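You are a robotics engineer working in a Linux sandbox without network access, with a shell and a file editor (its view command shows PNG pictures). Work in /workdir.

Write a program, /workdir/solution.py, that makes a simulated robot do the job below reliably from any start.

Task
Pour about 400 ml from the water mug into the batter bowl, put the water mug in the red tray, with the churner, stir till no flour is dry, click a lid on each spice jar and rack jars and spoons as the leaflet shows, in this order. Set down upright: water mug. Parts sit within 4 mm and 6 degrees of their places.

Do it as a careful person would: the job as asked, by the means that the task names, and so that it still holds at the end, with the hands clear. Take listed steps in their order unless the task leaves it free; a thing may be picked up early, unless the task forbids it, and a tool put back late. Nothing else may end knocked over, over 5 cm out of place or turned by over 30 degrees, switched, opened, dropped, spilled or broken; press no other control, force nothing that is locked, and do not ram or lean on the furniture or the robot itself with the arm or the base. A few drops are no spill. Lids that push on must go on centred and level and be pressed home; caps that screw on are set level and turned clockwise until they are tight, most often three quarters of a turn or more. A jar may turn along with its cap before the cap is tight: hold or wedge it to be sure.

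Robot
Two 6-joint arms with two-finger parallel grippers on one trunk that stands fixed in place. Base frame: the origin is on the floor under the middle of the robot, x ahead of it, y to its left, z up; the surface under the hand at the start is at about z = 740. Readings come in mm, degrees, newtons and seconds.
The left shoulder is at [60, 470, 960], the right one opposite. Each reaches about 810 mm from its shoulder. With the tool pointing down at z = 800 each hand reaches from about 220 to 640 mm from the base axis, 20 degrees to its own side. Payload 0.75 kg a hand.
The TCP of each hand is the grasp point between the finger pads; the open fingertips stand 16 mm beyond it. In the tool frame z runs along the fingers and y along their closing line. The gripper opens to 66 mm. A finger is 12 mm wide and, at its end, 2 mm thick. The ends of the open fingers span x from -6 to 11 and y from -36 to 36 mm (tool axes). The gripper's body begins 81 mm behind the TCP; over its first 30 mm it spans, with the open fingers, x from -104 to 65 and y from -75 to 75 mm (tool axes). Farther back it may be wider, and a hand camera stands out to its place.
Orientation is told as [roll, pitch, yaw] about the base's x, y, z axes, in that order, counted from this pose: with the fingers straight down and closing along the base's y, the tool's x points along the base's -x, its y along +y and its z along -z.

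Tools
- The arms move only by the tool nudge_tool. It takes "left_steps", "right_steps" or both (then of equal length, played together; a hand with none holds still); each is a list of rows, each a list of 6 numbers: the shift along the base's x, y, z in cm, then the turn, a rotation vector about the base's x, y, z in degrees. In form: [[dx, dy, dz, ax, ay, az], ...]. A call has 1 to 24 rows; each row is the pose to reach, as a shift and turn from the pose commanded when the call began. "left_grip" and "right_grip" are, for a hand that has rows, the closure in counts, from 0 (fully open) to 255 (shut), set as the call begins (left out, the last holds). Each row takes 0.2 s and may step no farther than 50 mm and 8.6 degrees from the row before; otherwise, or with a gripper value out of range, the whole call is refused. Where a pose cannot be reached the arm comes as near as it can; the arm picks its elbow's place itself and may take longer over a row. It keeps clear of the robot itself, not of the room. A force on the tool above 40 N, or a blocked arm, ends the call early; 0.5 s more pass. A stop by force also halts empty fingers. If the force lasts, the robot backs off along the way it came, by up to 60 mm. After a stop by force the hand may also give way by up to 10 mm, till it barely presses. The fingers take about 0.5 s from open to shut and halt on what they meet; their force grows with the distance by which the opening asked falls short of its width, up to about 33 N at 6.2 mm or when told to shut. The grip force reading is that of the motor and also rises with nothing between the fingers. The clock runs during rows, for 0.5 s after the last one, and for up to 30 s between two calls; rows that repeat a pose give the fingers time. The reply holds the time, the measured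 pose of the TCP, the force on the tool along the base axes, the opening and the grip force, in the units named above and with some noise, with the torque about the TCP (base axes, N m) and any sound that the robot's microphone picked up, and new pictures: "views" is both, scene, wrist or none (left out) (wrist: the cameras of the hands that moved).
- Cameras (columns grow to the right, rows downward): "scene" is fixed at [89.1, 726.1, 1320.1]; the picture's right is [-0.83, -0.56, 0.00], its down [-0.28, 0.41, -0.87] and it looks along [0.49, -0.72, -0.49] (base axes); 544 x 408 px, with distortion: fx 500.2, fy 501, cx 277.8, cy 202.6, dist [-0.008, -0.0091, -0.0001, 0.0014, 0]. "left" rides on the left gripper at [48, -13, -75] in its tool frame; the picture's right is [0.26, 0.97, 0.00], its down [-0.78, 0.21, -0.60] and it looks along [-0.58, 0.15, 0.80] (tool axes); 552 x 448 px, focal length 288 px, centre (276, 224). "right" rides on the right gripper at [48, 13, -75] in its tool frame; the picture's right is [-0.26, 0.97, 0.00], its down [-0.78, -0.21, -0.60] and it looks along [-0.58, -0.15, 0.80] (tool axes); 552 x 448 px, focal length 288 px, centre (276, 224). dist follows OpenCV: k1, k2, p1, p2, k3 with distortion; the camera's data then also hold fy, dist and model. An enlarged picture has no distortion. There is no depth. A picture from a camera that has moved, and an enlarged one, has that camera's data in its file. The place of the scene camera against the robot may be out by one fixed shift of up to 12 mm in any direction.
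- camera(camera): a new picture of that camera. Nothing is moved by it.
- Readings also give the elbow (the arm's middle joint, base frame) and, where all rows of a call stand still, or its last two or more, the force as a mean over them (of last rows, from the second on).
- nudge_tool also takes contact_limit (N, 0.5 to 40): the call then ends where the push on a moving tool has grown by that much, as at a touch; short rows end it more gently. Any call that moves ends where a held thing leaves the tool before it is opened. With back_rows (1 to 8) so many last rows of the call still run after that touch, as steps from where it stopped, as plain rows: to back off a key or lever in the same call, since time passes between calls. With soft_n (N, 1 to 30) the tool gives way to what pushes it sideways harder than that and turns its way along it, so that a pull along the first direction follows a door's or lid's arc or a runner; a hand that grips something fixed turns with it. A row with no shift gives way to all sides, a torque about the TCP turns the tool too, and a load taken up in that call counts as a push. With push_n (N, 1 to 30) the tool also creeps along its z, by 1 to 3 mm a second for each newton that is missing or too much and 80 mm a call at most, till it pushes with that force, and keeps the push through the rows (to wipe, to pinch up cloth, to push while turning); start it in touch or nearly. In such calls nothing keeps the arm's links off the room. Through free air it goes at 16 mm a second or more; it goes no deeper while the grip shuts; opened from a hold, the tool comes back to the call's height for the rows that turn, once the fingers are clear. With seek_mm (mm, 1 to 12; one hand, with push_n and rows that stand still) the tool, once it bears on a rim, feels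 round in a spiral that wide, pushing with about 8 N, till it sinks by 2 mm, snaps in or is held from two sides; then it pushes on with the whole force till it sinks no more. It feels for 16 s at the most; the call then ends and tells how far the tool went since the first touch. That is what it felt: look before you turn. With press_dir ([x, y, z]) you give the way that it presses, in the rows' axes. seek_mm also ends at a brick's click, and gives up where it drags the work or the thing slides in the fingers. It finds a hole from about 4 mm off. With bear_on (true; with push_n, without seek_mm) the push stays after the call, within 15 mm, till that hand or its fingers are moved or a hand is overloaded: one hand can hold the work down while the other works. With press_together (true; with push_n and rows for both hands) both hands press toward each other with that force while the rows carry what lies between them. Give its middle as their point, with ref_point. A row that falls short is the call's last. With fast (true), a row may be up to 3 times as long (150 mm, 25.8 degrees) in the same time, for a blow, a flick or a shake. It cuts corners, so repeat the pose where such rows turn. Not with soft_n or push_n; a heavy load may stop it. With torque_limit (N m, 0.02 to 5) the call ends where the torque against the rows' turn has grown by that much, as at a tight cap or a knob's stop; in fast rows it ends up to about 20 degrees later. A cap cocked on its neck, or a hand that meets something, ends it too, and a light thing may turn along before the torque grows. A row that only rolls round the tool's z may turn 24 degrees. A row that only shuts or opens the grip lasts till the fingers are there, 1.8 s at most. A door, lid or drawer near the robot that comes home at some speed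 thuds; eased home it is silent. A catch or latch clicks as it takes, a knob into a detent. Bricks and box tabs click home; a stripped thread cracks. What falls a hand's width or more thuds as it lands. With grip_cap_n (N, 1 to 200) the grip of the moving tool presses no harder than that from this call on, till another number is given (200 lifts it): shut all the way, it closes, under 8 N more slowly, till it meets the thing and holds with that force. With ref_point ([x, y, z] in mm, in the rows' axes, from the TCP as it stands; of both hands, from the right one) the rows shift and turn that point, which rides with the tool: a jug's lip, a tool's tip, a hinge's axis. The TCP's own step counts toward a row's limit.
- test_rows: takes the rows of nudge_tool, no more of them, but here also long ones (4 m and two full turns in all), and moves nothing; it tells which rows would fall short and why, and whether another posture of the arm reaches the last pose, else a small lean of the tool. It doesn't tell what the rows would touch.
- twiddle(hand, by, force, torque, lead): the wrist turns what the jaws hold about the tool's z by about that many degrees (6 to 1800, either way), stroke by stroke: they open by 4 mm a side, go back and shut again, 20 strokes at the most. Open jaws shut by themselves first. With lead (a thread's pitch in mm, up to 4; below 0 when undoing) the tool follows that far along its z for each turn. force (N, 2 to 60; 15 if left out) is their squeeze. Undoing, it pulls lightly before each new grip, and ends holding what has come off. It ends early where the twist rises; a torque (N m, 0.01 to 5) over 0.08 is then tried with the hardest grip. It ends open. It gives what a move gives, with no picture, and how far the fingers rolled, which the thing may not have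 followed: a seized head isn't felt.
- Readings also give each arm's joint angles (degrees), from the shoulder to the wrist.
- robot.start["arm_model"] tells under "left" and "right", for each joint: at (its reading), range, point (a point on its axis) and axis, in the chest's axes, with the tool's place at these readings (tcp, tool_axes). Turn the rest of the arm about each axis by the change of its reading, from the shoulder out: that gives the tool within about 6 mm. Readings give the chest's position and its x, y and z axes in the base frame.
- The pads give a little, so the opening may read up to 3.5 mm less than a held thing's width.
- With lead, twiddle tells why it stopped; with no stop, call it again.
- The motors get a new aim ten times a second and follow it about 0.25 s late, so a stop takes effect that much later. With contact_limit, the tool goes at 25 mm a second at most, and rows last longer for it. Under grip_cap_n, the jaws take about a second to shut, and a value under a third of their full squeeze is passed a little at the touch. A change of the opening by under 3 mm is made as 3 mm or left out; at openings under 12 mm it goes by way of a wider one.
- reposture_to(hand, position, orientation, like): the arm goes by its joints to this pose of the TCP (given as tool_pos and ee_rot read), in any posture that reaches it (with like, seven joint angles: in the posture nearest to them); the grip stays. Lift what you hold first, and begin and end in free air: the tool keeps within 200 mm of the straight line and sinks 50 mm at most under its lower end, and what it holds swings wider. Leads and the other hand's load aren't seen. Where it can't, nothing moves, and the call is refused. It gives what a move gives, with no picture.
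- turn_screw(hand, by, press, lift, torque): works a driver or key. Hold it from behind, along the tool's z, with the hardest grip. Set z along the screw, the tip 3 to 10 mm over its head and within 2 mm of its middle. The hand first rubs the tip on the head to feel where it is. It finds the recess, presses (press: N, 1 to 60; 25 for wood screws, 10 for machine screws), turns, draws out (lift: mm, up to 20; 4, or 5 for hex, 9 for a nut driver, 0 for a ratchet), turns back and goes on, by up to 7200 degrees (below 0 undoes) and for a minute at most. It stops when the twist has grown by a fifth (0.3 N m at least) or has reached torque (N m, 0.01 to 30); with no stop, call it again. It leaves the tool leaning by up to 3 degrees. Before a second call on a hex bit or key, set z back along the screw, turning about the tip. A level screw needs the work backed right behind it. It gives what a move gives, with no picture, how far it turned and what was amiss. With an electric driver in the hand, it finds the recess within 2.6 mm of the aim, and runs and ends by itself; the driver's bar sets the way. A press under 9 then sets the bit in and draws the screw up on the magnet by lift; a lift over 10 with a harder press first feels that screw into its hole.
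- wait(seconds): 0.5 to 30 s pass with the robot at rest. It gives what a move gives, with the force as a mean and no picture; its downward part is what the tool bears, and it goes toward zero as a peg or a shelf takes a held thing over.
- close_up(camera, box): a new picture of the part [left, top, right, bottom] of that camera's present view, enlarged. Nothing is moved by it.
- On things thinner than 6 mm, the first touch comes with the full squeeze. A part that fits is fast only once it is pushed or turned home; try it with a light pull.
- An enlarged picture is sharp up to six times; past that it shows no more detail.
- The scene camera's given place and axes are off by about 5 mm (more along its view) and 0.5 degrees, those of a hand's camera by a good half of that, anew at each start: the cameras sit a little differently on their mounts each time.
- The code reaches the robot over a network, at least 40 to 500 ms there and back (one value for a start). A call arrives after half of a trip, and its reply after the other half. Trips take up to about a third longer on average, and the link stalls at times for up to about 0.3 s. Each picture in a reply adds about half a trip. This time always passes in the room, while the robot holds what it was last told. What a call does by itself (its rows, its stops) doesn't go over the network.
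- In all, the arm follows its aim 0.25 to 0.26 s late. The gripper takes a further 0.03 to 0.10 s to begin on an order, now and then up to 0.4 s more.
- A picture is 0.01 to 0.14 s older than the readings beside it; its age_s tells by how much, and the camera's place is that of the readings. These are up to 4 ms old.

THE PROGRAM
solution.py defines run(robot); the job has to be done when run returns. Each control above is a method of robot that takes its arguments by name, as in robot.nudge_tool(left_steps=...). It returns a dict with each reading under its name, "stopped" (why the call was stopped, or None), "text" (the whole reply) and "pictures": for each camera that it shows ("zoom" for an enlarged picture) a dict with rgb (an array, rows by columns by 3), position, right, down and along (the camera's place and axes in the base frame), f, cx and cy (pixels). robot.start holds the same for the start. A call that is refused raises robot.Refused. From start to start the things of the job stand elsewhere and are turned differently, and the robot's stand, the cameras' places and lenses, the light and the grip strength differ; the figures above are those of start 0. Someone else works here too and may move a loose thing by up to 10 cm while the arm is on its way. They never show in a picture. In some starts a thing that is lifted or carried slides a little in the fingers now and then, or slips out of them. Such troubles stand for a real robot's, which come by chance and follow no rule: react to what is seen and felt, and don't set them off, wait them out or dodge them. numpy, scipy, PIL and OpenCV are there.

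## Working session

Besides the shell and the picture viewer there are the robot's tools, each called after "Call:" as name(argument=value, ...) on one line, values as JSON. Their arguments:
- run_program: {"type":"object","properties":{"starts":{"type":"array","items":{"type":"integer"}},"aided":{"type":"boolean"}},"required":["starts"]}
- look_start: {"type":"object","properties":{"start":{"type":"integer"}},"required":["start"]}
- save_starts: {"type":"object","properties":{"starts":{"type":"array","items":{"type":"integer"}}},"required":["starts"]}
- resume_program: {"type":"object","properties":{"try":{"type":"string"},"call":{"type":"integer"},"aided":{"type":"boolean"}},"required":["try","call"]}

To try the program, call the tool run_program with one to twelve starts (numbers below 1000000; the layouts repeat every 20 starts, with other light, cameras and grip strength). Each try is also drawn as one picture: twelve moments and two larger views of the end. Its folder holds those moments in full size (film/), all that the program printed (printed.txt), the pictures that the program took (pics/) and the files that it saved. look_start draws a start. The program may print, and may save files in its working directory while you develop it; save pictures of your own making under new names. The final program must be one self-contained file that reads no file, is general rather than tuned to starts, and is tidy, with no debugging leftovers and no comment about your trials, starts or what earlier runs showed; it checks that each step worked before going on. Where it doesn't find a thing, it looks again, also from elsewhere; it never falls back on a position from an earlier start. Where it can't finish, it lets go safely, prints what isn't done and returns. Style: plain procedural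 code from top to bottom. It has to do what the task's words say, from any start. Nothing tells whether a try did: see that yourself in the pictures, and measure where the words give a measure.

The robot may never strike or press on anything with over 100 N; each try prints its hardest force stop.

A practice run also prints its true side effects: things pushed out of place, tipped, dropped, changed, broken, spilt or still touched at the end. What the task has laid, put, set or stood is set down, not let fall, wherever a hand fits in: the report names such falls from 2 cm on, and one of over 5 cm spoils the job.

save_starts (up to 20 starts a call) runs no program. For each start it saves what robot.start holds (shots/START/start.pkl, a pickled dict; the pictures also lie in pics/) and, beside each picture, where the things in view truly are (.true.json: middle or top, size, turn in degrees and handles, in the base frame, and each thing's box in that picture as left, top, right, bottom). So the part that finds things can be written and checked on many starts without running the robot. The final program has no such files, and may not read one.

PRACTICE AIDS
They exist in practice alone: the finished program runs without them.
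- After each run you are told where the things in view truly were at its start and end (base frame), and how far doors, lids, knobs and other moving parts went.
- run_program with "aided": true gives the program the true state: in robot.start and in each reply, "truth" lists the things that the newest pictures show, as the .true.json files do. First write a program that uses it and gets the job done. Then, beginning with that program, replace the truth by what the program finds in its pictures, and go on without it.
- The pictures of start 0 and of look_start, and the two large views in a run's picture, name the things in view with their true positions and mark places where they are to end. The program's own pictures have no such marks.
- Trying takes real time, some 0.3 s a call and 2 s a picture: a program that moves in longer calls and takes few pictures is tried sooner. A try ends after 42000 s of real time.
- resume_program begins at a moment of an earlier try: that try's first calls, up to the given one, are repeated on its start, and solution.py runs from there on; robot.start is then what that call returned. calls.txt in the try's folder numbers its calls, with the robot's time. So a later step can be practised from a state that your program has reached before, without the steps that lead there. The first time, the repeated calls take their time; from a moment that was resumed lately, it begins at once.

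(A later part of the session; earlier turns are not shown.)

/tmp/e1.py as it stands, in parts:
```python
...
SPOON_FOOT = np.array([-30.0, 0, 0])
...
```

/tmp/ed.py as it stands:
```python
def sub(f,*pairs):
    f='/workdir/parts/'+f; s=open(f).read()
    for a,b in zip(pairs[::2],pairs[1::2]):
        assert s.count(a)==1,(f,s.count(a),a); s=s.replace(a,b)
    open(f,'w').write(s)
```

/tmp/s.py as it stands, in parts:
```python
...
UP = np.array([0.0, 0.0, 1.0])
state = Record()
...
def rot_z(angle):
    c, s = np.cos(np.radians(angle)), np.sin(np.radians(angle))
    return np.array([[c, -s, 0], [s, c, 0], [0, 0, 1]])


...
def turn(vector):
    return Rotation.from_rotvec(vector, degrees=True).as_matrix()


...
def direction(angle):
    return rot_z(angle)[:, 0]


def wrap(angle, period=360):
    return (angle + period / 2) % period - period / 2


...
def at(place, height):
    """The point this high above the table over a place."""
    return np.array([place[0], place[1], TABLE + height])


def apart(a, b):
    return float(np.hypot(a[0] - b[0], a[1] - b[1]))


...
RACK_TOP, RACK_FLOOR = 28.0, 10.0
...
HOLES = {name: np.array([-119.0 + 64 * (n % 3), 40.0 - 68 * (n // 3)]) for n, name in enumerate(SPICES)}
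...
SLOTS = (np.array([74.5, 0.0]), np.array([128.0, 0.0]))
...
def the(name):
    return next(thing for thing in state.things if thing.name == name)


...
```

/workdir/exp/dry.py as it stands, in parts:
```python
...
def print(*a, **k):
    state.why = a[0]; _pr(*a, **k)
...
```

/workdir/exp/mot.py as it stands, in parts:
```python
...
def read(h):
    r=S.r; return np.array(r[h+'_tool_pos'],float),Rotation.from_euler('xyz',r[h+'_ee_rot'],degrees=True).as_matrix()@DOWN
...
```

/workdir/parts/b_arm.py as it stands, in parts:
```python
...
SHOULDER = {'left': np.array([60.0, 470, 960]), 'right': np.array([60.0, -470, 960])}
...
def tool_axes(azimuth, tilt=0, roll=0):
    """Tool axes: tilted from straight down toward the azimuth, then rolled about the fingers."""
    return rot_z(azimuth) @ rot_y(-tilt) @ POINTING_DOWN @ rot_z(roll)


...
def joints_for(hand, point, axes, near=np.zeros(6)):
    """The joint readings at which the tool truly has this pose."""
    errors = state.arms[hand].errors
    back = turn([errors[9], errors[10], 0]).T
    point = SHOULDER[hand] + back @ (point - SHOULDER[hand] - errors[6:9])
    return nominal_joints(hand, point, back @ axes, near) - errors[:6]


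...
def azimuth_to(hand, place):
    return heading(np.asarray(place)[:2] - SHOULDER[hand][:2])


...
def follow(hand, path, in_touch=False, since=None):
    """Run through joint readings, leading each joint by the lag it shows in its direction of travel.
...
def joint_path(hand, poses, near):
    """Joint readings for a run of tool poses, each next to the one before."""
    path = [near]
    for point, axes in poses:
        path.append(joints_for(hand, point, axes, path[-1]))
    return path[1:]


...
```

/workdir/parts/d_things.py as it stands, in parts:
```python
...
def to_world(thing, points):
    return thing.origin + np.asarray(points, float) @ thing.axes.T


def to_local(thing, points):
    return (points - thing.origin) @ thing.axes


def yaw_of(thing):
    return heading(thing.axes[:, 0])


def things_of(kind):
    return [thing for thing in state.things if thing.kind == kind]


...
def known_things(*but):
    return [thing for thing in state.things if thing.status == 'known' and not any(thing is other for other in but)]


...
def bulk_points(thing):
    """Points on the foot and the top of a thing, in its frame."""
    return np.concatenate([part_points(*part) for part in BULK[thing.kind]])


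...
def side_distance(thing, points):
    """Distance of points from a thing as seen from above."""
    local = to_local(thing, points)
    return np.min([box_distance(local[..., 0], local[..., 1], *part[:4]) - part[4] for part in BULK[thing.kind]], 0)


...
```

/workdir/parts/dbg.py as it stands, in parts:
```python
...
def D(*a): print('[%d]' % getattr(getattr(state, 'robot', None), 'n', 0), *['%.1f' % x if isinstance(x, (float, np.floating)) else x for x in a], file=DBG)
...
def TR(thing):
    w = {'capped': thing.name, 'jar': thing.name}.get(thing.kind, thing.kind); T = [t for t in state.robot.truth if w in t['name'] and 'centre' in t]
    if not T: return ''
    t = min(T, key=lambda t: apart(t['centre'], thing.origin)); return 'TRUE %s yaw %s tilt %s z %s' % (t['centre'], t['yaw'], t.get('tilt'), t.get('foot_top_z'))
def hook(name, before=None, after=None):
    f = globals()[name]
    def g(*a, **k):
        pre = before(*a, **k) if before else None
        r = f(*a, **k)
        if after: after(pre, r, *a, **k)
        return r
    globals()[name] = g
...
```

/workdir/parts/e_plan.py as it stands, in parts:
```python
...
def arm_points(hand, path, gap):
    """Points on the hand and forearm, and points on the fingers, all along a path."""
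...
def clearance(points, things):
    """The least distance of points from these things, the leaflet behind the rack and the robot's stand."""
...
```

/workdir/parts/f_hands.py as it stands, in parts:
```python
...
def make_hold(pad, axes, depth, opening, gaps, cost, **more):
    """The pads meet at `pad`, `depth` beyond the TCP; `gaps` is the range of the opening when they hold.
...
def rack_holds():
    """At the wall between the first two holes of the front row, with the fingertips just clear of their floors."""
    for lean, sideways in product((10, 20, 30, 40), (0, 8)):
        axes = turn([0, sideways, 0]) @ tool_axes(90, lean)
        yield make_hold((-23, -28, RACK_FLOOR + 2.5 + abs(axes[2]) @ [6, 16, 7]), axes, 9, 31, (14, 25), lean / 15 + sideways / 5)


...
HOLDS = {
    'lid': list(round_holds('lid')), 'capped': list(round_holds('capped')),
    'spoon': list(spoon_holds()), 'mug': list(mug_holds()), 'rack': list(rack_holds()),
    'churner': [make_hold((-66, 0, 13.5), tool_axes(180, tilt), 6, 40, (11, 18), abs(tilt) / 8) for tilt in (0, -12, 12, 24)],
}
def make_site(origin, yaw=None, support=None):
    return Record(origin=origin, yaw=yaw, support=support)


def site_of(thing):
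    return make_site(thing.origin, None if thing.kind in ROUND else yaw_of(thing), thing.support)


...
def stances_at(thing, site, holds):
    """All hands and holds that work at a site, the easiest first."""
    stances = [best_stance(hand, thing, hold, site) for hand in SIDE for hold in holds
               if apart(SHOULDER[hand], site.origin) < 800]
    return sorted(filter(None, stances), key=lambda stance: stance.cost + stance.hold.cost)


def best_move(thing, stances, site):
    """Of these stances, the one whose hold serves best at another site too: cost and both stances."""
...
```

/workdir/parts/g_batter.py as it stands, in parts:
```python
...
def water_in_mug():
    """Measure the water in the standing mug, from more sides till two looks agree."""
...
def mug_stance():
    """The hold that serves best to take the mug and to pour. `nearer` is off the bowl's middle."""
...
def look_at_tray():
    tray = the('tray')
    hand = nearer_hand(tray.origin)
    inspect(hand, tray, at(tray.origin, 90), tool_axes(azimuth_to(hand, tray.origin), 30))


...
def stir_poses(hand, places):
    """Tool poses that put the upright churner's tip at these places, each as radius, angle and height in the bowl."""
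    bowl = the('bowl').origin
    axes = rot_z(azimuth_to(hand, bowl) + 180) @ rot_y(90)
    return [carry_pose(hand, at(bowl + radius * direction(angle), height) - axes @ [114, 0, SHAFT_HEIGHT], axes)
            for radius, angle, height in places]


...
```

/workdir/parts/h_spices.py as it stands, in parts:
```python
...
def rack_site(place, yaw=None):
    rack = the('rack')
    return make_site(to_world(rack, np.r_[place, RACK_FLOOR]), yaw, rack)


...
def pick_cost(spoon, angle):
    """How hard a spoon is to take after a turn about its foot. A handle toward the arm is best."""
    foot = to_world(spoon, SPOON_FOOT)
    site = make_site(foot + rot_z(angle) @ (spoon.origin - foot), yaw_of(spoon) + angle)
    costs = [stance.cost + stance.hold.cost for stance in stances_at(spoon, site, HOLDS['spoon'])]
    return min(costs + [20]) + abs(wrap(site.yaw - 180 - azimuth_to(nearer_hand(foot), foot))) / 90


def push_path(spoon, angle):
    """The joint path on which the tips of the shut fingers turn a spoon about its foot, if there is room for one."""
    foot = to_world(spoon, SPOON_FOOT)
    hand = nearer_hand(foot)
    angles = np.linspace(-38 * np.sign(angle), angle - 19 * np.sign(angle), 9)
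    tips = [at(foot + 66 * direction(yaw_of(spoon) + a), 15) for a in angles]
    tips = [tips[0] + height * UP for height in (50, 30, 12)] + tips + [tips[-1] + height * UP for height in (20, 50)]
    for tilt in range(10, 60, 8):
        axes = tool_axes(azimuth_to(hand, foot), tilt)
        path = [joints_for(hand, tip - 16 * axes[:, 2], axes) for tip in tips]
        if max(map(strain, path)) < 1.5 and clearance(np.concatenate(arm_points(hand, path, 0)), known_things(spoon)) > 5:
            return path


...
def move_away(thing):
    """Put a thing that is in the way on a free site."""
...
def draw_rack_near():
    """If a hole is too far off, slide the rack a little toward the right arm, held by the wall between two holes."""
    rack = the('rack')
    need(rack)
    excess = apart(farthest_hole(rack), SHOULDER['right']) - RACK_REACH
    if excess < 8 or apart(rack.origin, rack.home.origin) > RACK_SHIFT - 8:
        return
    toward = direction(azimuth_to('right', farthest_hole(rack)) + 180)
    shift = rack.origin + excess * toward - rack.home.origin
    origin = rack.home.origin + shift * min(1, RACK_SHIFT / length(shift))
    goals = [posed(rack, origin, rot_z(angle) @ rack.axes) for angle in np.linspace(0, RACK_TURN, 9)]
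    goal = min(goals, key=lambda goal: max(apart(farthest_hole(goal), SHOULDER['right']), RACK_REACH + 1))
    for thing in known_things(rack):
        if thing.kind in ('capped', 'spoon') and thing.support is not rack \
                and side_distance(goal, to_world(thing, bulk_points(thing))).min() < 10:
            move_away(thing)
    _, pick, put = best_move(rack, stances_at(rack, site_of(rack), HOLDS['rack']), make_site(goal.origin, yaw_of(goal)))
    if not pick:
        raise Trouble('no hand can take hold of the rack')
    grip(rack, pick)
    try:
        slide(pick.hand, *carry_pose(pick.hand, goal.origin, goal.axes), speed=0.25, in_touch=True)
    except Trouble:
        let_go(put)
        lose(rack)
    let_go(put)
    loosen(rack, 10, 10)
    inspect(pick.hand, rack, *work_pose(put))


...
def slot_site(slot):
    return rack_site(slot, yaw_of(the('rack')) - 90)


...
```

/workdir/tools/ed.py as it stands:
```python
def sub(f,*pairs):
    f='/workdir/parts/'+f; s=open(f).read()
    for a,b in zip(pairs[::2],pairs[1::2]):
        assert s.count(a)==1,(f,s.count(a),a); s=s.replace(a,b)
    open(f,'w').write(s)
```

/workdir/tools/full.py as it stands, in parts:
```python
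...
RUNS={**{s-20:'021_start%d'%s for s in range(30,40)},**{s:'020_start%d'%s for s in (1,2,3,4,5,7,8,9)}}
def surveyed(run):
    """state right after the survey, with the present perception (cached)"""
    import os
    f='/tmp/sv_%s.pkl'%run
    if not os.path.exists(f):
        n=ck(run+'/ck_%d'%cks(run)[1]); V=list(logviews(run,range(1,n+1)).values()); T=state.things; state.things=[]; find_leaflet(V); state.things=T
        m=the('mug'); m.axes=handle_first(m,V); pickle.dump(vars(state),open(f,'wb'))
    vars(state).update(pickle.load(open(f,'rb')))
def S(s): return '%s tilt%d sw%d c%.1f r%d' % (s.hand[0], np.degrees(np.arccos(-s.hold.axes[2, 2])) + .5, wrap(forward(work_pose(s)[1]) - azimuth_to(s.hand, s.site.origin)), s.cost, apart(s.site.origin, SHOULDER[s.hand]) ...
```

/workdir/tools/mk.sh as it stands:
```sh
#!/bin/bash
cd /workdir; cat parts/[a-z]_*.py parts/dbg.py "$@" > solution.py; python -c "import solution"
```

```bash
cd /workdir; cat tools/lay.py | head -30; cat > /tmp/r2.py <<'E'
exec(open('/workdir/tools/full.py').read())
np.set_printoptions(precision=1)
def rh(walls,leans,sides,facings=(90,)):
    for w,lean,sideways,f in product(walls,leans,sides,facings):
        axes = turn([0, sideways, 0]) @ tool_axes(f, lean)
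        yield make_hold((w[0], w[1], RACK_FLOOR + 2.5 + abs(axes[2]) @ [6, 16, 7]), axes, 9, 31, (14, 25), lean / 15 + abs(sideways) / 5, tag=(w,lean,sideways,f))
H=list(rh([(-23,-28)],(10,20,30,40),(0,8,15)))
for L in (3,19,11,12):
    surveyed(RUNS[L]); rack=the('rack')
    for j in things_of('lid'): j.status='used'
    for j in things_of('jar'): j.kind='capped'
    print(L,[(t.name,to_local(rack,t.origin)[:2].round()) for t in known_things()])
    for t in known_things(rack):
        t.status='x'
        p=stances_at(rack,site_of(rack),H)
        if p: print('   without',t.name,S(p[0]),p[0].hold.tag,'%.1f'%(p[0].cost+p[0].hold.cost))
        t.status='known'
E
python /tmp/r2.py
```

```text
exec(open('/workdir/tools/off.py').read())
def layout(s):
    T={}
    for f in glob.glob('/workdir/shots/%d/pics/*.true.json'%s):
        for t in json.load(open(f))['things']: T[(t['name'],tuple(t.get('centre',t.get('top'))))]=t
    return list(T.values())
def named(T,w): return [t for t in T if w in t['name']]
state.arms={h:Record(errors=np.zeros(17),gap=30,load=None) for h in SIDE}
3 [('rack', array([0., 0.])), ('tray', array([-465.,  145.])), ('bowl', array([-292.,   15.])), ('mug', array([-466., -107.])), ('churner', array([-344., -212.])), ('turmeric', array([  -1., -124.])), ('chilli', array([-212., -133.])), ('mustard', array([ -79., -176.])), ('salt', array([-133., -288.])), ('cumin', array([  73., -123.])), ('coriander', array([-295., -289.])), ('spoon 1', array([262.,  53.])), ('spoon 2', array([253., -38.]))]
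   without tray r tilt25 sw-31 c6.2 r687 ((-23, -28), 20, 15, 90) 10.5
   without bowl r tilt25 sw-31 c6.2 r687 ((-23, -28), 20, 15, 90) 10.5
   without mug r tilt25 sw-31 c6.2 r687 ((-23, -28), 20, 15, 90) 10.5
   without churner r tilt25 sw-31 c6.2 r687 ((-23, -28), 20, 15, 90) 10.5
   without turmeric r tilt31 sw-31 c0.8 r687 ((-23, -28), 30, 8, 90) 4.4
   without chilli r tilt25 sw-31 c6.2 r687 ((-23, -28), 20, 15, 90) 10.5
   without mustard r tilt25 sw-31 c6.2 r687 ((-23, -28), 20, 15, 90) 10.5
   without salt r tilt25 sw-31 c6.2 r687 ((-23, -28), 20, 15, 90) 10.5
   without cumin r tilt25 sw-31 c6.2 r687 ((-23, -28), 20, 15, 90) 10.5
   without coriander r tilt25 sw-31 c6.2 r687 ((-23, -28), 20, 15, 90) 10.5
   without spoon 1 r tilt25 sw-31 c6.2 r687 ((-23, -28), 20, 15, 90) 10.5
   without spoon 2 r tilt25 sw-31 c6.2 r687 ((-23, -28), 20, 15, 90) 10.5
19 [('rack', array([0., 0.])), ('tray', array([-492.,  101.])), ('bowl', array([-290.,  -82.])), ('mug', array([-468.,  -94.])), ('churner', array([-389., -230.])), ('turmeric', array([ 106., -370.])), ('chilli', array([ -78., -361.])), ('mustard', array([ 286., -372.])), ('salt', array([   9., -128.])), ('cumin', array([ 127., -157.])), ('coriander', array([-392., -301.])), ('spoon 1', array([ 282., -101.])), ('spoon 2', array([ 333., -217.]))]
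   without salt r tilt40 sw-18 c0.8 r702 ((-23, -28), 40, 0, 90) 3.4
11 [('rack', array([0., 0.])), ('tray', array([-471.,   16.])), ('bowl', array([-291.,  -16.])), ('mug', array([-466., -122.])), ('churner', array([-358., -231.])), ('turmeric', array([ -16., -157.])), ('chilli', array([-205., -154.])), ('mustard', array([201.,  28.])), ('salt', array([ -19., -276.])), ('cumin', array([ 356., -119.])), ('coriander', array([-163., -242.])), ('spoon 1', array([346.,  92.])), ('spoon 2', array([240., -46.]))]
   without tray r tilt31 sw-33 c1.8 r681 ((-23, -28), 30, 8, 90) 5.4
   without bowl r tilt31 sw-33 c1.8 r681 ((-23, -28), 30, 8, 90) 5.4
   without mug r tilt31 sw-33 c1.8 r681 ((-23, -28), 30, 8, 90) 5.4
   without churner r tilt31 sw-33 c1.8 r681 ((-23, -28), 30, 8, 90) 5.4
   without turmeric r tilt40 sw-33 c1.9 r681 ((-23, -28), 40, 0, 90) 4.6
   without chilli r tilt31 sw-33 c1.8 r681 ((-23, -28), 30, 8, 90) 5.4
   without mustard r tilt31 sw-33 c1.8 r681 ((-23, -28), 30, 8, 90) 5.4
   without salt r tilt31 sw-33 c1.8 r681 ((-23, -28), 30, 8, 90) 5.4
   without cumin r tilt31 sw-33 c1.8 r681 ((-23, -28), 30, 8, 90) 5.4
   without coriander r tilt31 sw-33 c1.8 r681 ((-23, -28), 30, 8, 90) 5.4
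   without spoon 1 r tilt31 sw-33 c1.8 r681 ((-23, -28), 30, 8, 90) 5.4
   without spoon 2 r tilt31 sw-33 c1.8 r681 ((-23, -28), 30, 8, 90) 5.4
12 [('rack', array([0., 0.])), ('tray', array([-511.,  -29.])), ('bowl', array([-282.,  -76.])), ('mug', array([-501., -174.])), ('churner', array([-324., -247.])), ('turmeric', array([ 312., -270.])), ('chilli', array([ -72., -341.])), ('mustard', array([ 121., -164.])), ('salt', array([-240., -343.])), ('cumin', array([-163., -244.])), ('coriander', array([ -45., -151.])), ('spoon 1', array([237., -70.])), ('spoon 2', array([266.,  38.]))]
   without tray r tilt25 sw-30 c0.3 r679 ((-23, -28), 20, 15, 90) 4.6
   without bowl r tilt25 sw-30 c0.3 r679 ((-23, -28), 20, 15, 90) 4.6
   without mug r tilt25 sw-30 c0.3 r679 ((-23, -28), 20, 15, 90) 4.6
   without churner r tilt25 sw-30 c0.3 r679 ((-23, -28), 20, 15, 90) 4.6
   without turmeric r tilt25 sw-30 c0.3 r679 ((-23, -28), 20, 15, 90) 4.6
   without chilli r tilt25 sw-30 c0.3 r679 ((-23, -28), 20, 15, 90) 4.6
   without mustard r tilt25 sw-30 c0.3 r679 ((-23, -28), 20, 15, 90) 4.6
   without salt r tilt25 sw-30 c0.3 r679 ((-23, -28), 20, 15, 90) 4.6
   without cumin r tilt25 sw-30 c0.3 r679 ((-23, -28), 20, 15, 90) 4.6
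   without coriander r tilt30 sw-30 c1.6 r679 ((-23, -28), 30, 0, 90) 3.6
   without spoon 1 r tilt25 sw-30 c0.3 r679 ((-23, -28), 20, 15, 90) 4.6
   without spoon 2 r tilt25 sw-30 c0.3 r679 ((-23, -28), 20, 15, 90) 4.6
```

Call:
look_start(start=9)

```text
t: 0.0
left_tool_pos: [271.4, 98.8, 1112.0]
left_ee_rot: [0.8, 0.5, -0.3]
left_wrist_force: [1.3, 0.1, 0.2]
left_torque: [0.03, 0.01, -0.01]
left_finger_gap: 66.0
left_gripper_force: 0.1
left_joint angles: [60.3, 16.4, 0.0, 58.0, 0.1, 106.6, 60.0]
left_elbow: [129.9, 347.0, 1230.9]
right_tool_pos: [309.6, -170.9, 1065.3]
right_ee_rot: [-0.7, 0.5, 0.2]
right_wrist_force: [0.0, 0.1, 1.1]
right_torque: [0.02, 0.01, 0.04]
right_finger_gap: 66.0
right_gripper_force: 0.0
right_joint angles: [50.2, 6.4, 0.0, 81.0, -0.1, 93.4, 50.0]
right_elbow: [119.0, -399.0, 1251.0]
chest position: [0.1, 0.0, 960.1]
chest axes: [[1.0, 0.0, 0.0], [0.0, 1.0, 0.0], [0.0, 0.0, 1.0]]
pictures: runs/022_start9/pics/000_scene.png, runs/022_start9/pics/000_right.png, runs/022_start9/pics/000_left.png
```

View /workdir/runs/022_start9/pics/000_scene.png

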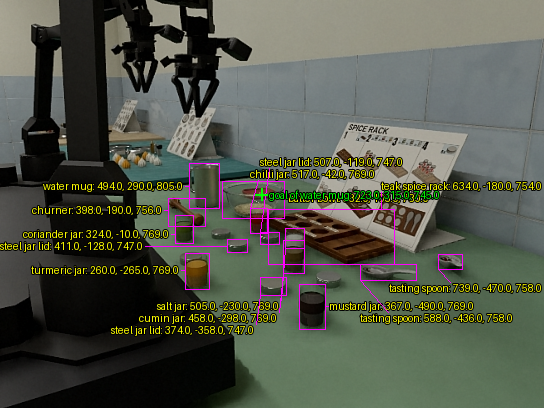

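```bash
cd /workdir; cat > /tmp/r3.py <<'E'
exec(open('/workdir/tools/full.py').read())
np.set_printoptions(precision=1)
surveyed(RUNS[9]); rack=the('rack')
for j in things_of('lid'): j.status='used'
for j in things_of('jar'): j.kind='capped'
for j in things_of('capped'): j.origin=rack_site(HOLES[j.name]).origin; j.support=rack
print([(t.name,t.origin[:2].round(),round(yaw_of(t))) for t in known_things()], state.leaflet.origin, yaw_of(state.leaflet))
for sp in things_of('spoon'):
    print(sp.name, apart(sp.origin,SHOULDER['right']), wrap(yaw_of(sp)-180-azimuth_to('right',sp.origin)), pick_cost(sp,0))
    foot = to_world(sp, SPOON_FOOT); hand='right'
    for angle in (-70,-50,-30,30,50,70):
        angles = np.linspace(-38 * np.sign(angle), angle - 19 * np.sign(angle), 9)
        tips = [at(foot + 66 * direction(yaw_of(sp) + a), 15) for a in angles]
        tips = [tips[0] + height * UP for height in (50, 30, 12)] + tips + [tips[-1] + height * UP for height in (20, 50)]
        o=[]
        for tilt in range(10, 70, 8):
            axes = tool_axes(azimuth_to(hand, foot), tilt)
            path = [joints_for(hand, tip - 16 * axes[:, 2], axes) for tip in tips]
            P=np.concatenate(arm_points(hand, path, 0))
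            o.append('%d: s%.1f c%.0f'%(tilt,max(map(strain, path)),clearance(P, known_things(sp))))
        print(angle,'%.1f'%pick_cost(sp,angle),o)
E
python /tmp/r3.py
```

```text
[('rack', array([ 639., -170.]), -88), ('tray', array([728., 326.]), 86), ('bowl', array([582., 118.]), 0), ('mug', array([501., 281.]), 114), ('churner', array([399., 197.]), 90), ('turmeric', array([674., -50.]), 2), ('chilli', array([ 676., -114.]), -2), ('mustard', array([ 679., -178.]), 0), ('salt', array([606., -53.]), -9), ('cumin', array([ 608., -117.]), 0), ('coriander', array([ 611., -180.]), -41), ('spoon 1', array([ 597., -426.]), -75), ('spoon 2', array([ 748., -459.]), -129)] [ 750. -135.  740.] 1.5000000000000002
spoon 1 538.8560466470925 100.3671339662813 1.5110685522335765
-70 0.4 ['10: s0.0 c75', '18: s0.0 c79', '26: s0.1 c79', '34: sinf c74', '42: sinf c69', '50: s1.4 c65', '58: s0.2 c63', '66: s0.1 c60']
-50 0.7 ['10: s0.0 c75', '18: s0.0 c79', '26: s0.1 c79', '34: s4.7 c74', '42: sinf c69', '50: s1.4 c65', '58: s0.2 c63', '66: s0.1 c60']
-30 1.1 ['10: s0.0 c75', '18: s0.0 c79', '26: s0.1 c79', '34: s2.4 c74', '42: sinf c69', '50: s1.4 c65', '58: s0.2 c63', '66: s0.2 c60']
30 1.6 ['10: s0.0 c88', '18: s0.0 c91', '26: s0.1 c93', '34: sinf c93', '42: s5.0 c93', '50: s0.5 c91', '58: s0.2 c89', '66: s0.2 c89']
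50 1.7 ['10: s0.0 c76', '18: s0.0 c80', '26: s0.1 c83', '34: sinf c79', '42: sinf c75', '50: s1.1 c72', '58: s0.2 c70', '66: s0.1 c67']
70 2.3 ['10: s0.0 c68', '18: s0.0 c79', '26: s0.1 c72', '34: sinf c65', '42: s6.4 c58', '50: s1.7 c53', '58: s0.2 c49', '66: s0.1 c47']
spoon 2 688.4304735276199 50.35124077619105 20.538682797314177
-70 4.3 ['10: sinf c45', '18: sinf c33', '26: sinf c21', '34: s2.1 c7', '42: s1.2 c-7', '50: s6.2 c-8', '58: s4.6 c-8', '66: s0.6 c-8']
-50 3.5 ['10: sinf c45', '18: sinf c33', '26: sinf c21', '34: s2.1 c7', '42: s0.9 c-7', '50: sinf c-8', '58: s4.6 c-8', '66: s0.6 c-7']
-30 3.9 ['10: sinf c45', '18: sinf c35', '26: sinf c21', '34: s2.1 c7', '42: s0.4 c-2', '50: sinf c-4', '58: s4.6 c-8', '66: s0.6 c-8']
30 20.9 ['10: sinf c45', '18: sinf c33', '26: s0.9 c21', '34: s0.0 c7', '42: s1.1 c-7', '50: sinf c-8', '58: s1.7 c-8', '66: s0.2 c-8']
50 21.1 ['10: sinf c45', '18: sinf c33', '26: sinf c21', '34: s0.8 c7', '42: s1.1 c-7', '50: sinf c-8', '58: s3.6 c-8', '66: s0.3 c-8']
70 21.3 ['10: sinf c45', '18: sinf c33', '26: sinf c21', '34: sinf c7', '42: s1.3 c-7', '50: sinf c-8', '58: sinf c-8', '66: s1.2 c-8']
```

```bash
cd /workdir; python - <<'E'
exec(open('tools/ed.py').read())
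sub('f_hands.py', "product((10, 20, 30, 40), (0, 8))", "product((10, 20, 30, 40), (0, 8, 15))")
sub('h_spices.py',
"""    for tilt in range(10, 60, 8):
        axes = tool_axes(azimuth_to(hand, foot), tilt)
        path = [joints_for(hand, tip - 16 * axes[:, 2], axes) for tip in tips]
        if max(map(strain, path)) < 1.5 and""",
"""    for tilt in range(10, 60, 4):
        axes = tool_axes(azimuth_to(hand, foot), tilt)
        path = [joints_for(hand, tip - 16 * axes[:, 2], axes) for tip in tips]
        if max(map(strain, path)) < 2 and""",
"""    for thing in known_things(rack):
        if thing.kind in ('capped', 'spoon') and thing.support is not rack \\
                and side_distance(goal, to_world(thing, bulk_points(thing))).min() < 10:
            move_away(thing)
    _, pick, put = best_move(rack, stances_at(rack, site_of(rack), HOLDS['rack']), make_site(goal.origin, yaw_of(goal)))
    if not pick:
""",
"""
    def drag():
        return best_move(rack, stances_at(rack, site_of(rack), HOLDS['rack']), make_site(goal.origin, yaw_of(goal)))

    wrist = to_world(goal, (0, -110, 0))
    for thing in sorted(known_things(), key=lambda thing: apart(thing.origin, wrist)):
        if thing.kind in ('capped', 'spoon') and not thing.support:
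            in_front = side_distance(goal, to_world(thing, bulk_points(thing))).min() < 10
            if in_front or (apart(thing.origin, wrist) < 130 and drag()[0] > 9):
                move_away(thing)
    _, pick, put = drag()
    if not pick:
""")
E
cat > /tmp/b.py <<'E'
exec(open('/workdir/tools/full.py').read())
np.set_printoptions(precision=1)
class Stop(Exception): pass
def pick_up(t,s): o.append('move %s %s'%(t.name,S(s))); globals()['cur']=t
def set_down(s): cur.origin=s.site.origin; cur.axes=rot_z(s.yaw); o.append('to %s'%to_local(the('rack'),cur.origin)[:2].round())
def grip(t,s): o.append('drag '+S(s)+' h%.1f'%s.hold.cost); raise Stop()
_twr=turn_within_reach
def turn_within_reach(sp): pass
for L in sorted(RUNS):
    surveyed(RUNS[L]); rack=the('rack'); t=time.time()
    o=[]
    for j in things_of('lid'): j.status='used'
    for j in things_of('jar'): j.kind='capped'
    try: draw_rack_near()
    except Stop: pass
    except Trouble as e: o.append(str(e))
    for j in things_of('capped'): j.origin=rack_site(HOLES[j.name]).origin; j.support=rack
    for sp,slot in zip(sorted(things_of('spoon'), key=lambda spoon: spoon.origin[0]), SLOTS):
        s='r%d psi%d c%.1f'%(apart(sp.origin,SHOULDER['right']),wrap(yaw_of(sp)-180-azimuth_to('right',sp.origin)),pick_cost(sp,0))
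        for _ in range(3):
            angles = [angle for angle in (-70, -50, -30, 30, 50, 70) if push_path(sp, angle)]
            angle = min(angles + [0], key=lambda angle: pick_cost(sp, angle) + (3 if angle else 0))
            if pick_cost(sp, 0) > 20 and angles: angle = min(angles, key=lambda angle: pick_cost(sp, angle))
            if not angle: break
            foot=to_world(sp,SPOON_FOOT); sp.origin=foot+rot_z(angle)@(sp.origin-foot); sp.axes=rot_z(angle)@sp.axes; s+=' >%d c%.1f'%(angle,pick_cost(sp,0))
        if '>' in s or pick_cost(sp,0)>5: o.append(s)
        g=slot_site(slot); sp.origin=g.origin; sp.axes=rot_z(g.yaw); sp.support=rack
    print(L,' | '.join(o),'%.0fs'%(time.time()-t))
E
python /tmp/b.py
```

```text
1  1s
2 move salt r tilt0 sw0 c0.0 r547 | to [ 186. -183.] | drag r tilt30 sw-19 c0.8 r692 h2.0 1s
3 move cumin r tilt0 sw0 c0.0 r544 | to [  61. -306.] | move turmeric r tilt10 sw0 c0.0 r585 | to [ -39. -328.] | drag r tilt31 sw-31 c0.8 r687 h3.6 | r647 psi73 c20.8 >-70 c0.4 1s
4 drag r tilt20 sw-31 c2.5 r651 h1.3 | r593 psi85 c4.6 >-70 c0.2 1s
5 r639 psi89 c21.0 >-70 c0.6 1s
7  1s
8 drag r tilt20 sw-27 c0.3 r648 h1.3 1s
9 move chilli r tilt20 sw8 c0.0 r635 | to [ -89. -205.] | drag r tilt20 sw-24 c0.2 r651 h1.3 | r688 psi50 c20.5 >-50 c3.5 1s
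10  1s
11 move spoon 2 r tilt0 sw79 c0.4 r540 | to [ 246. -199.] | move mustard r tilt20 sw0 c0.0 r622 | to [271. -49.] | drag r tilt25 sw-33 c2.4 r681 h4.3 | r661 psi164 c8.2 1s
12 move spoon 1 r tilt0 sw-92 c0.7 r526 | to [ 361. -115.] | drag r tilt25 sw-30 c0.3 r679 h4.3 | r628 psi-133 c6.0 >70 c1.5 1s
13 drag r tilt30 sw-25 c0.5 r669 h2.0 | r651 psi87 c20.9 >-70 c0.6 1s
14 r644 psi-68 c20.7 >70 c0.4 1s
15 drag r tilt31 sw-38 c1.5 r672 h3.6 | r683 psi23 c5.7 1s
16 r597 psi88 c20.9 >-70 c0.2 1s
17 r661 psi173 c6.9 1s
18 drag r tilt20 sw-22 c0.2 r651 h1.3 | r634 psi74 c20.8 >-70 c0.4 1s
19 move salt r tilt0 sw0 c0.4 r579 | to [   9. -295.] | drag r tilt40 sw-18 c0.8 r702 h2.7 1s
```

```bash
cd /workdir; cat > exp/dry.py <<'E'
# dry variant: the mug is only measured, the churner stays above the flour
SWITCH = open('/workdir/dev_switch').read()
def pour():
    D('water', water_in_mug()); s = mug_stance(); D('mug stance', S(s), s.nearer); look_at_tray()
def swirl(hand):
    follow(hand, joint_path(hand, stir_poses(hand, [(56, a, 110) for a in np.arange(0, 720, 360 / 14)]), state.arms[hand].q), in_touch=True)
_dry = dry_flour
def dry_flour(hand): _dry(hand); return 0
hook('push_path', None, lambda p, r, s, a: None)
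hook('turn_within_reach', lambda s: (s.origin.copy(), yaw_of(s)), lambda p, r, s: D('  turned', s.name, p[0][:2], p[1], '->', s.origin[:2], yaw_of(s), TR(s)))
E
tools/mk.sh exp/dry.py
```

```text
(no output)
```

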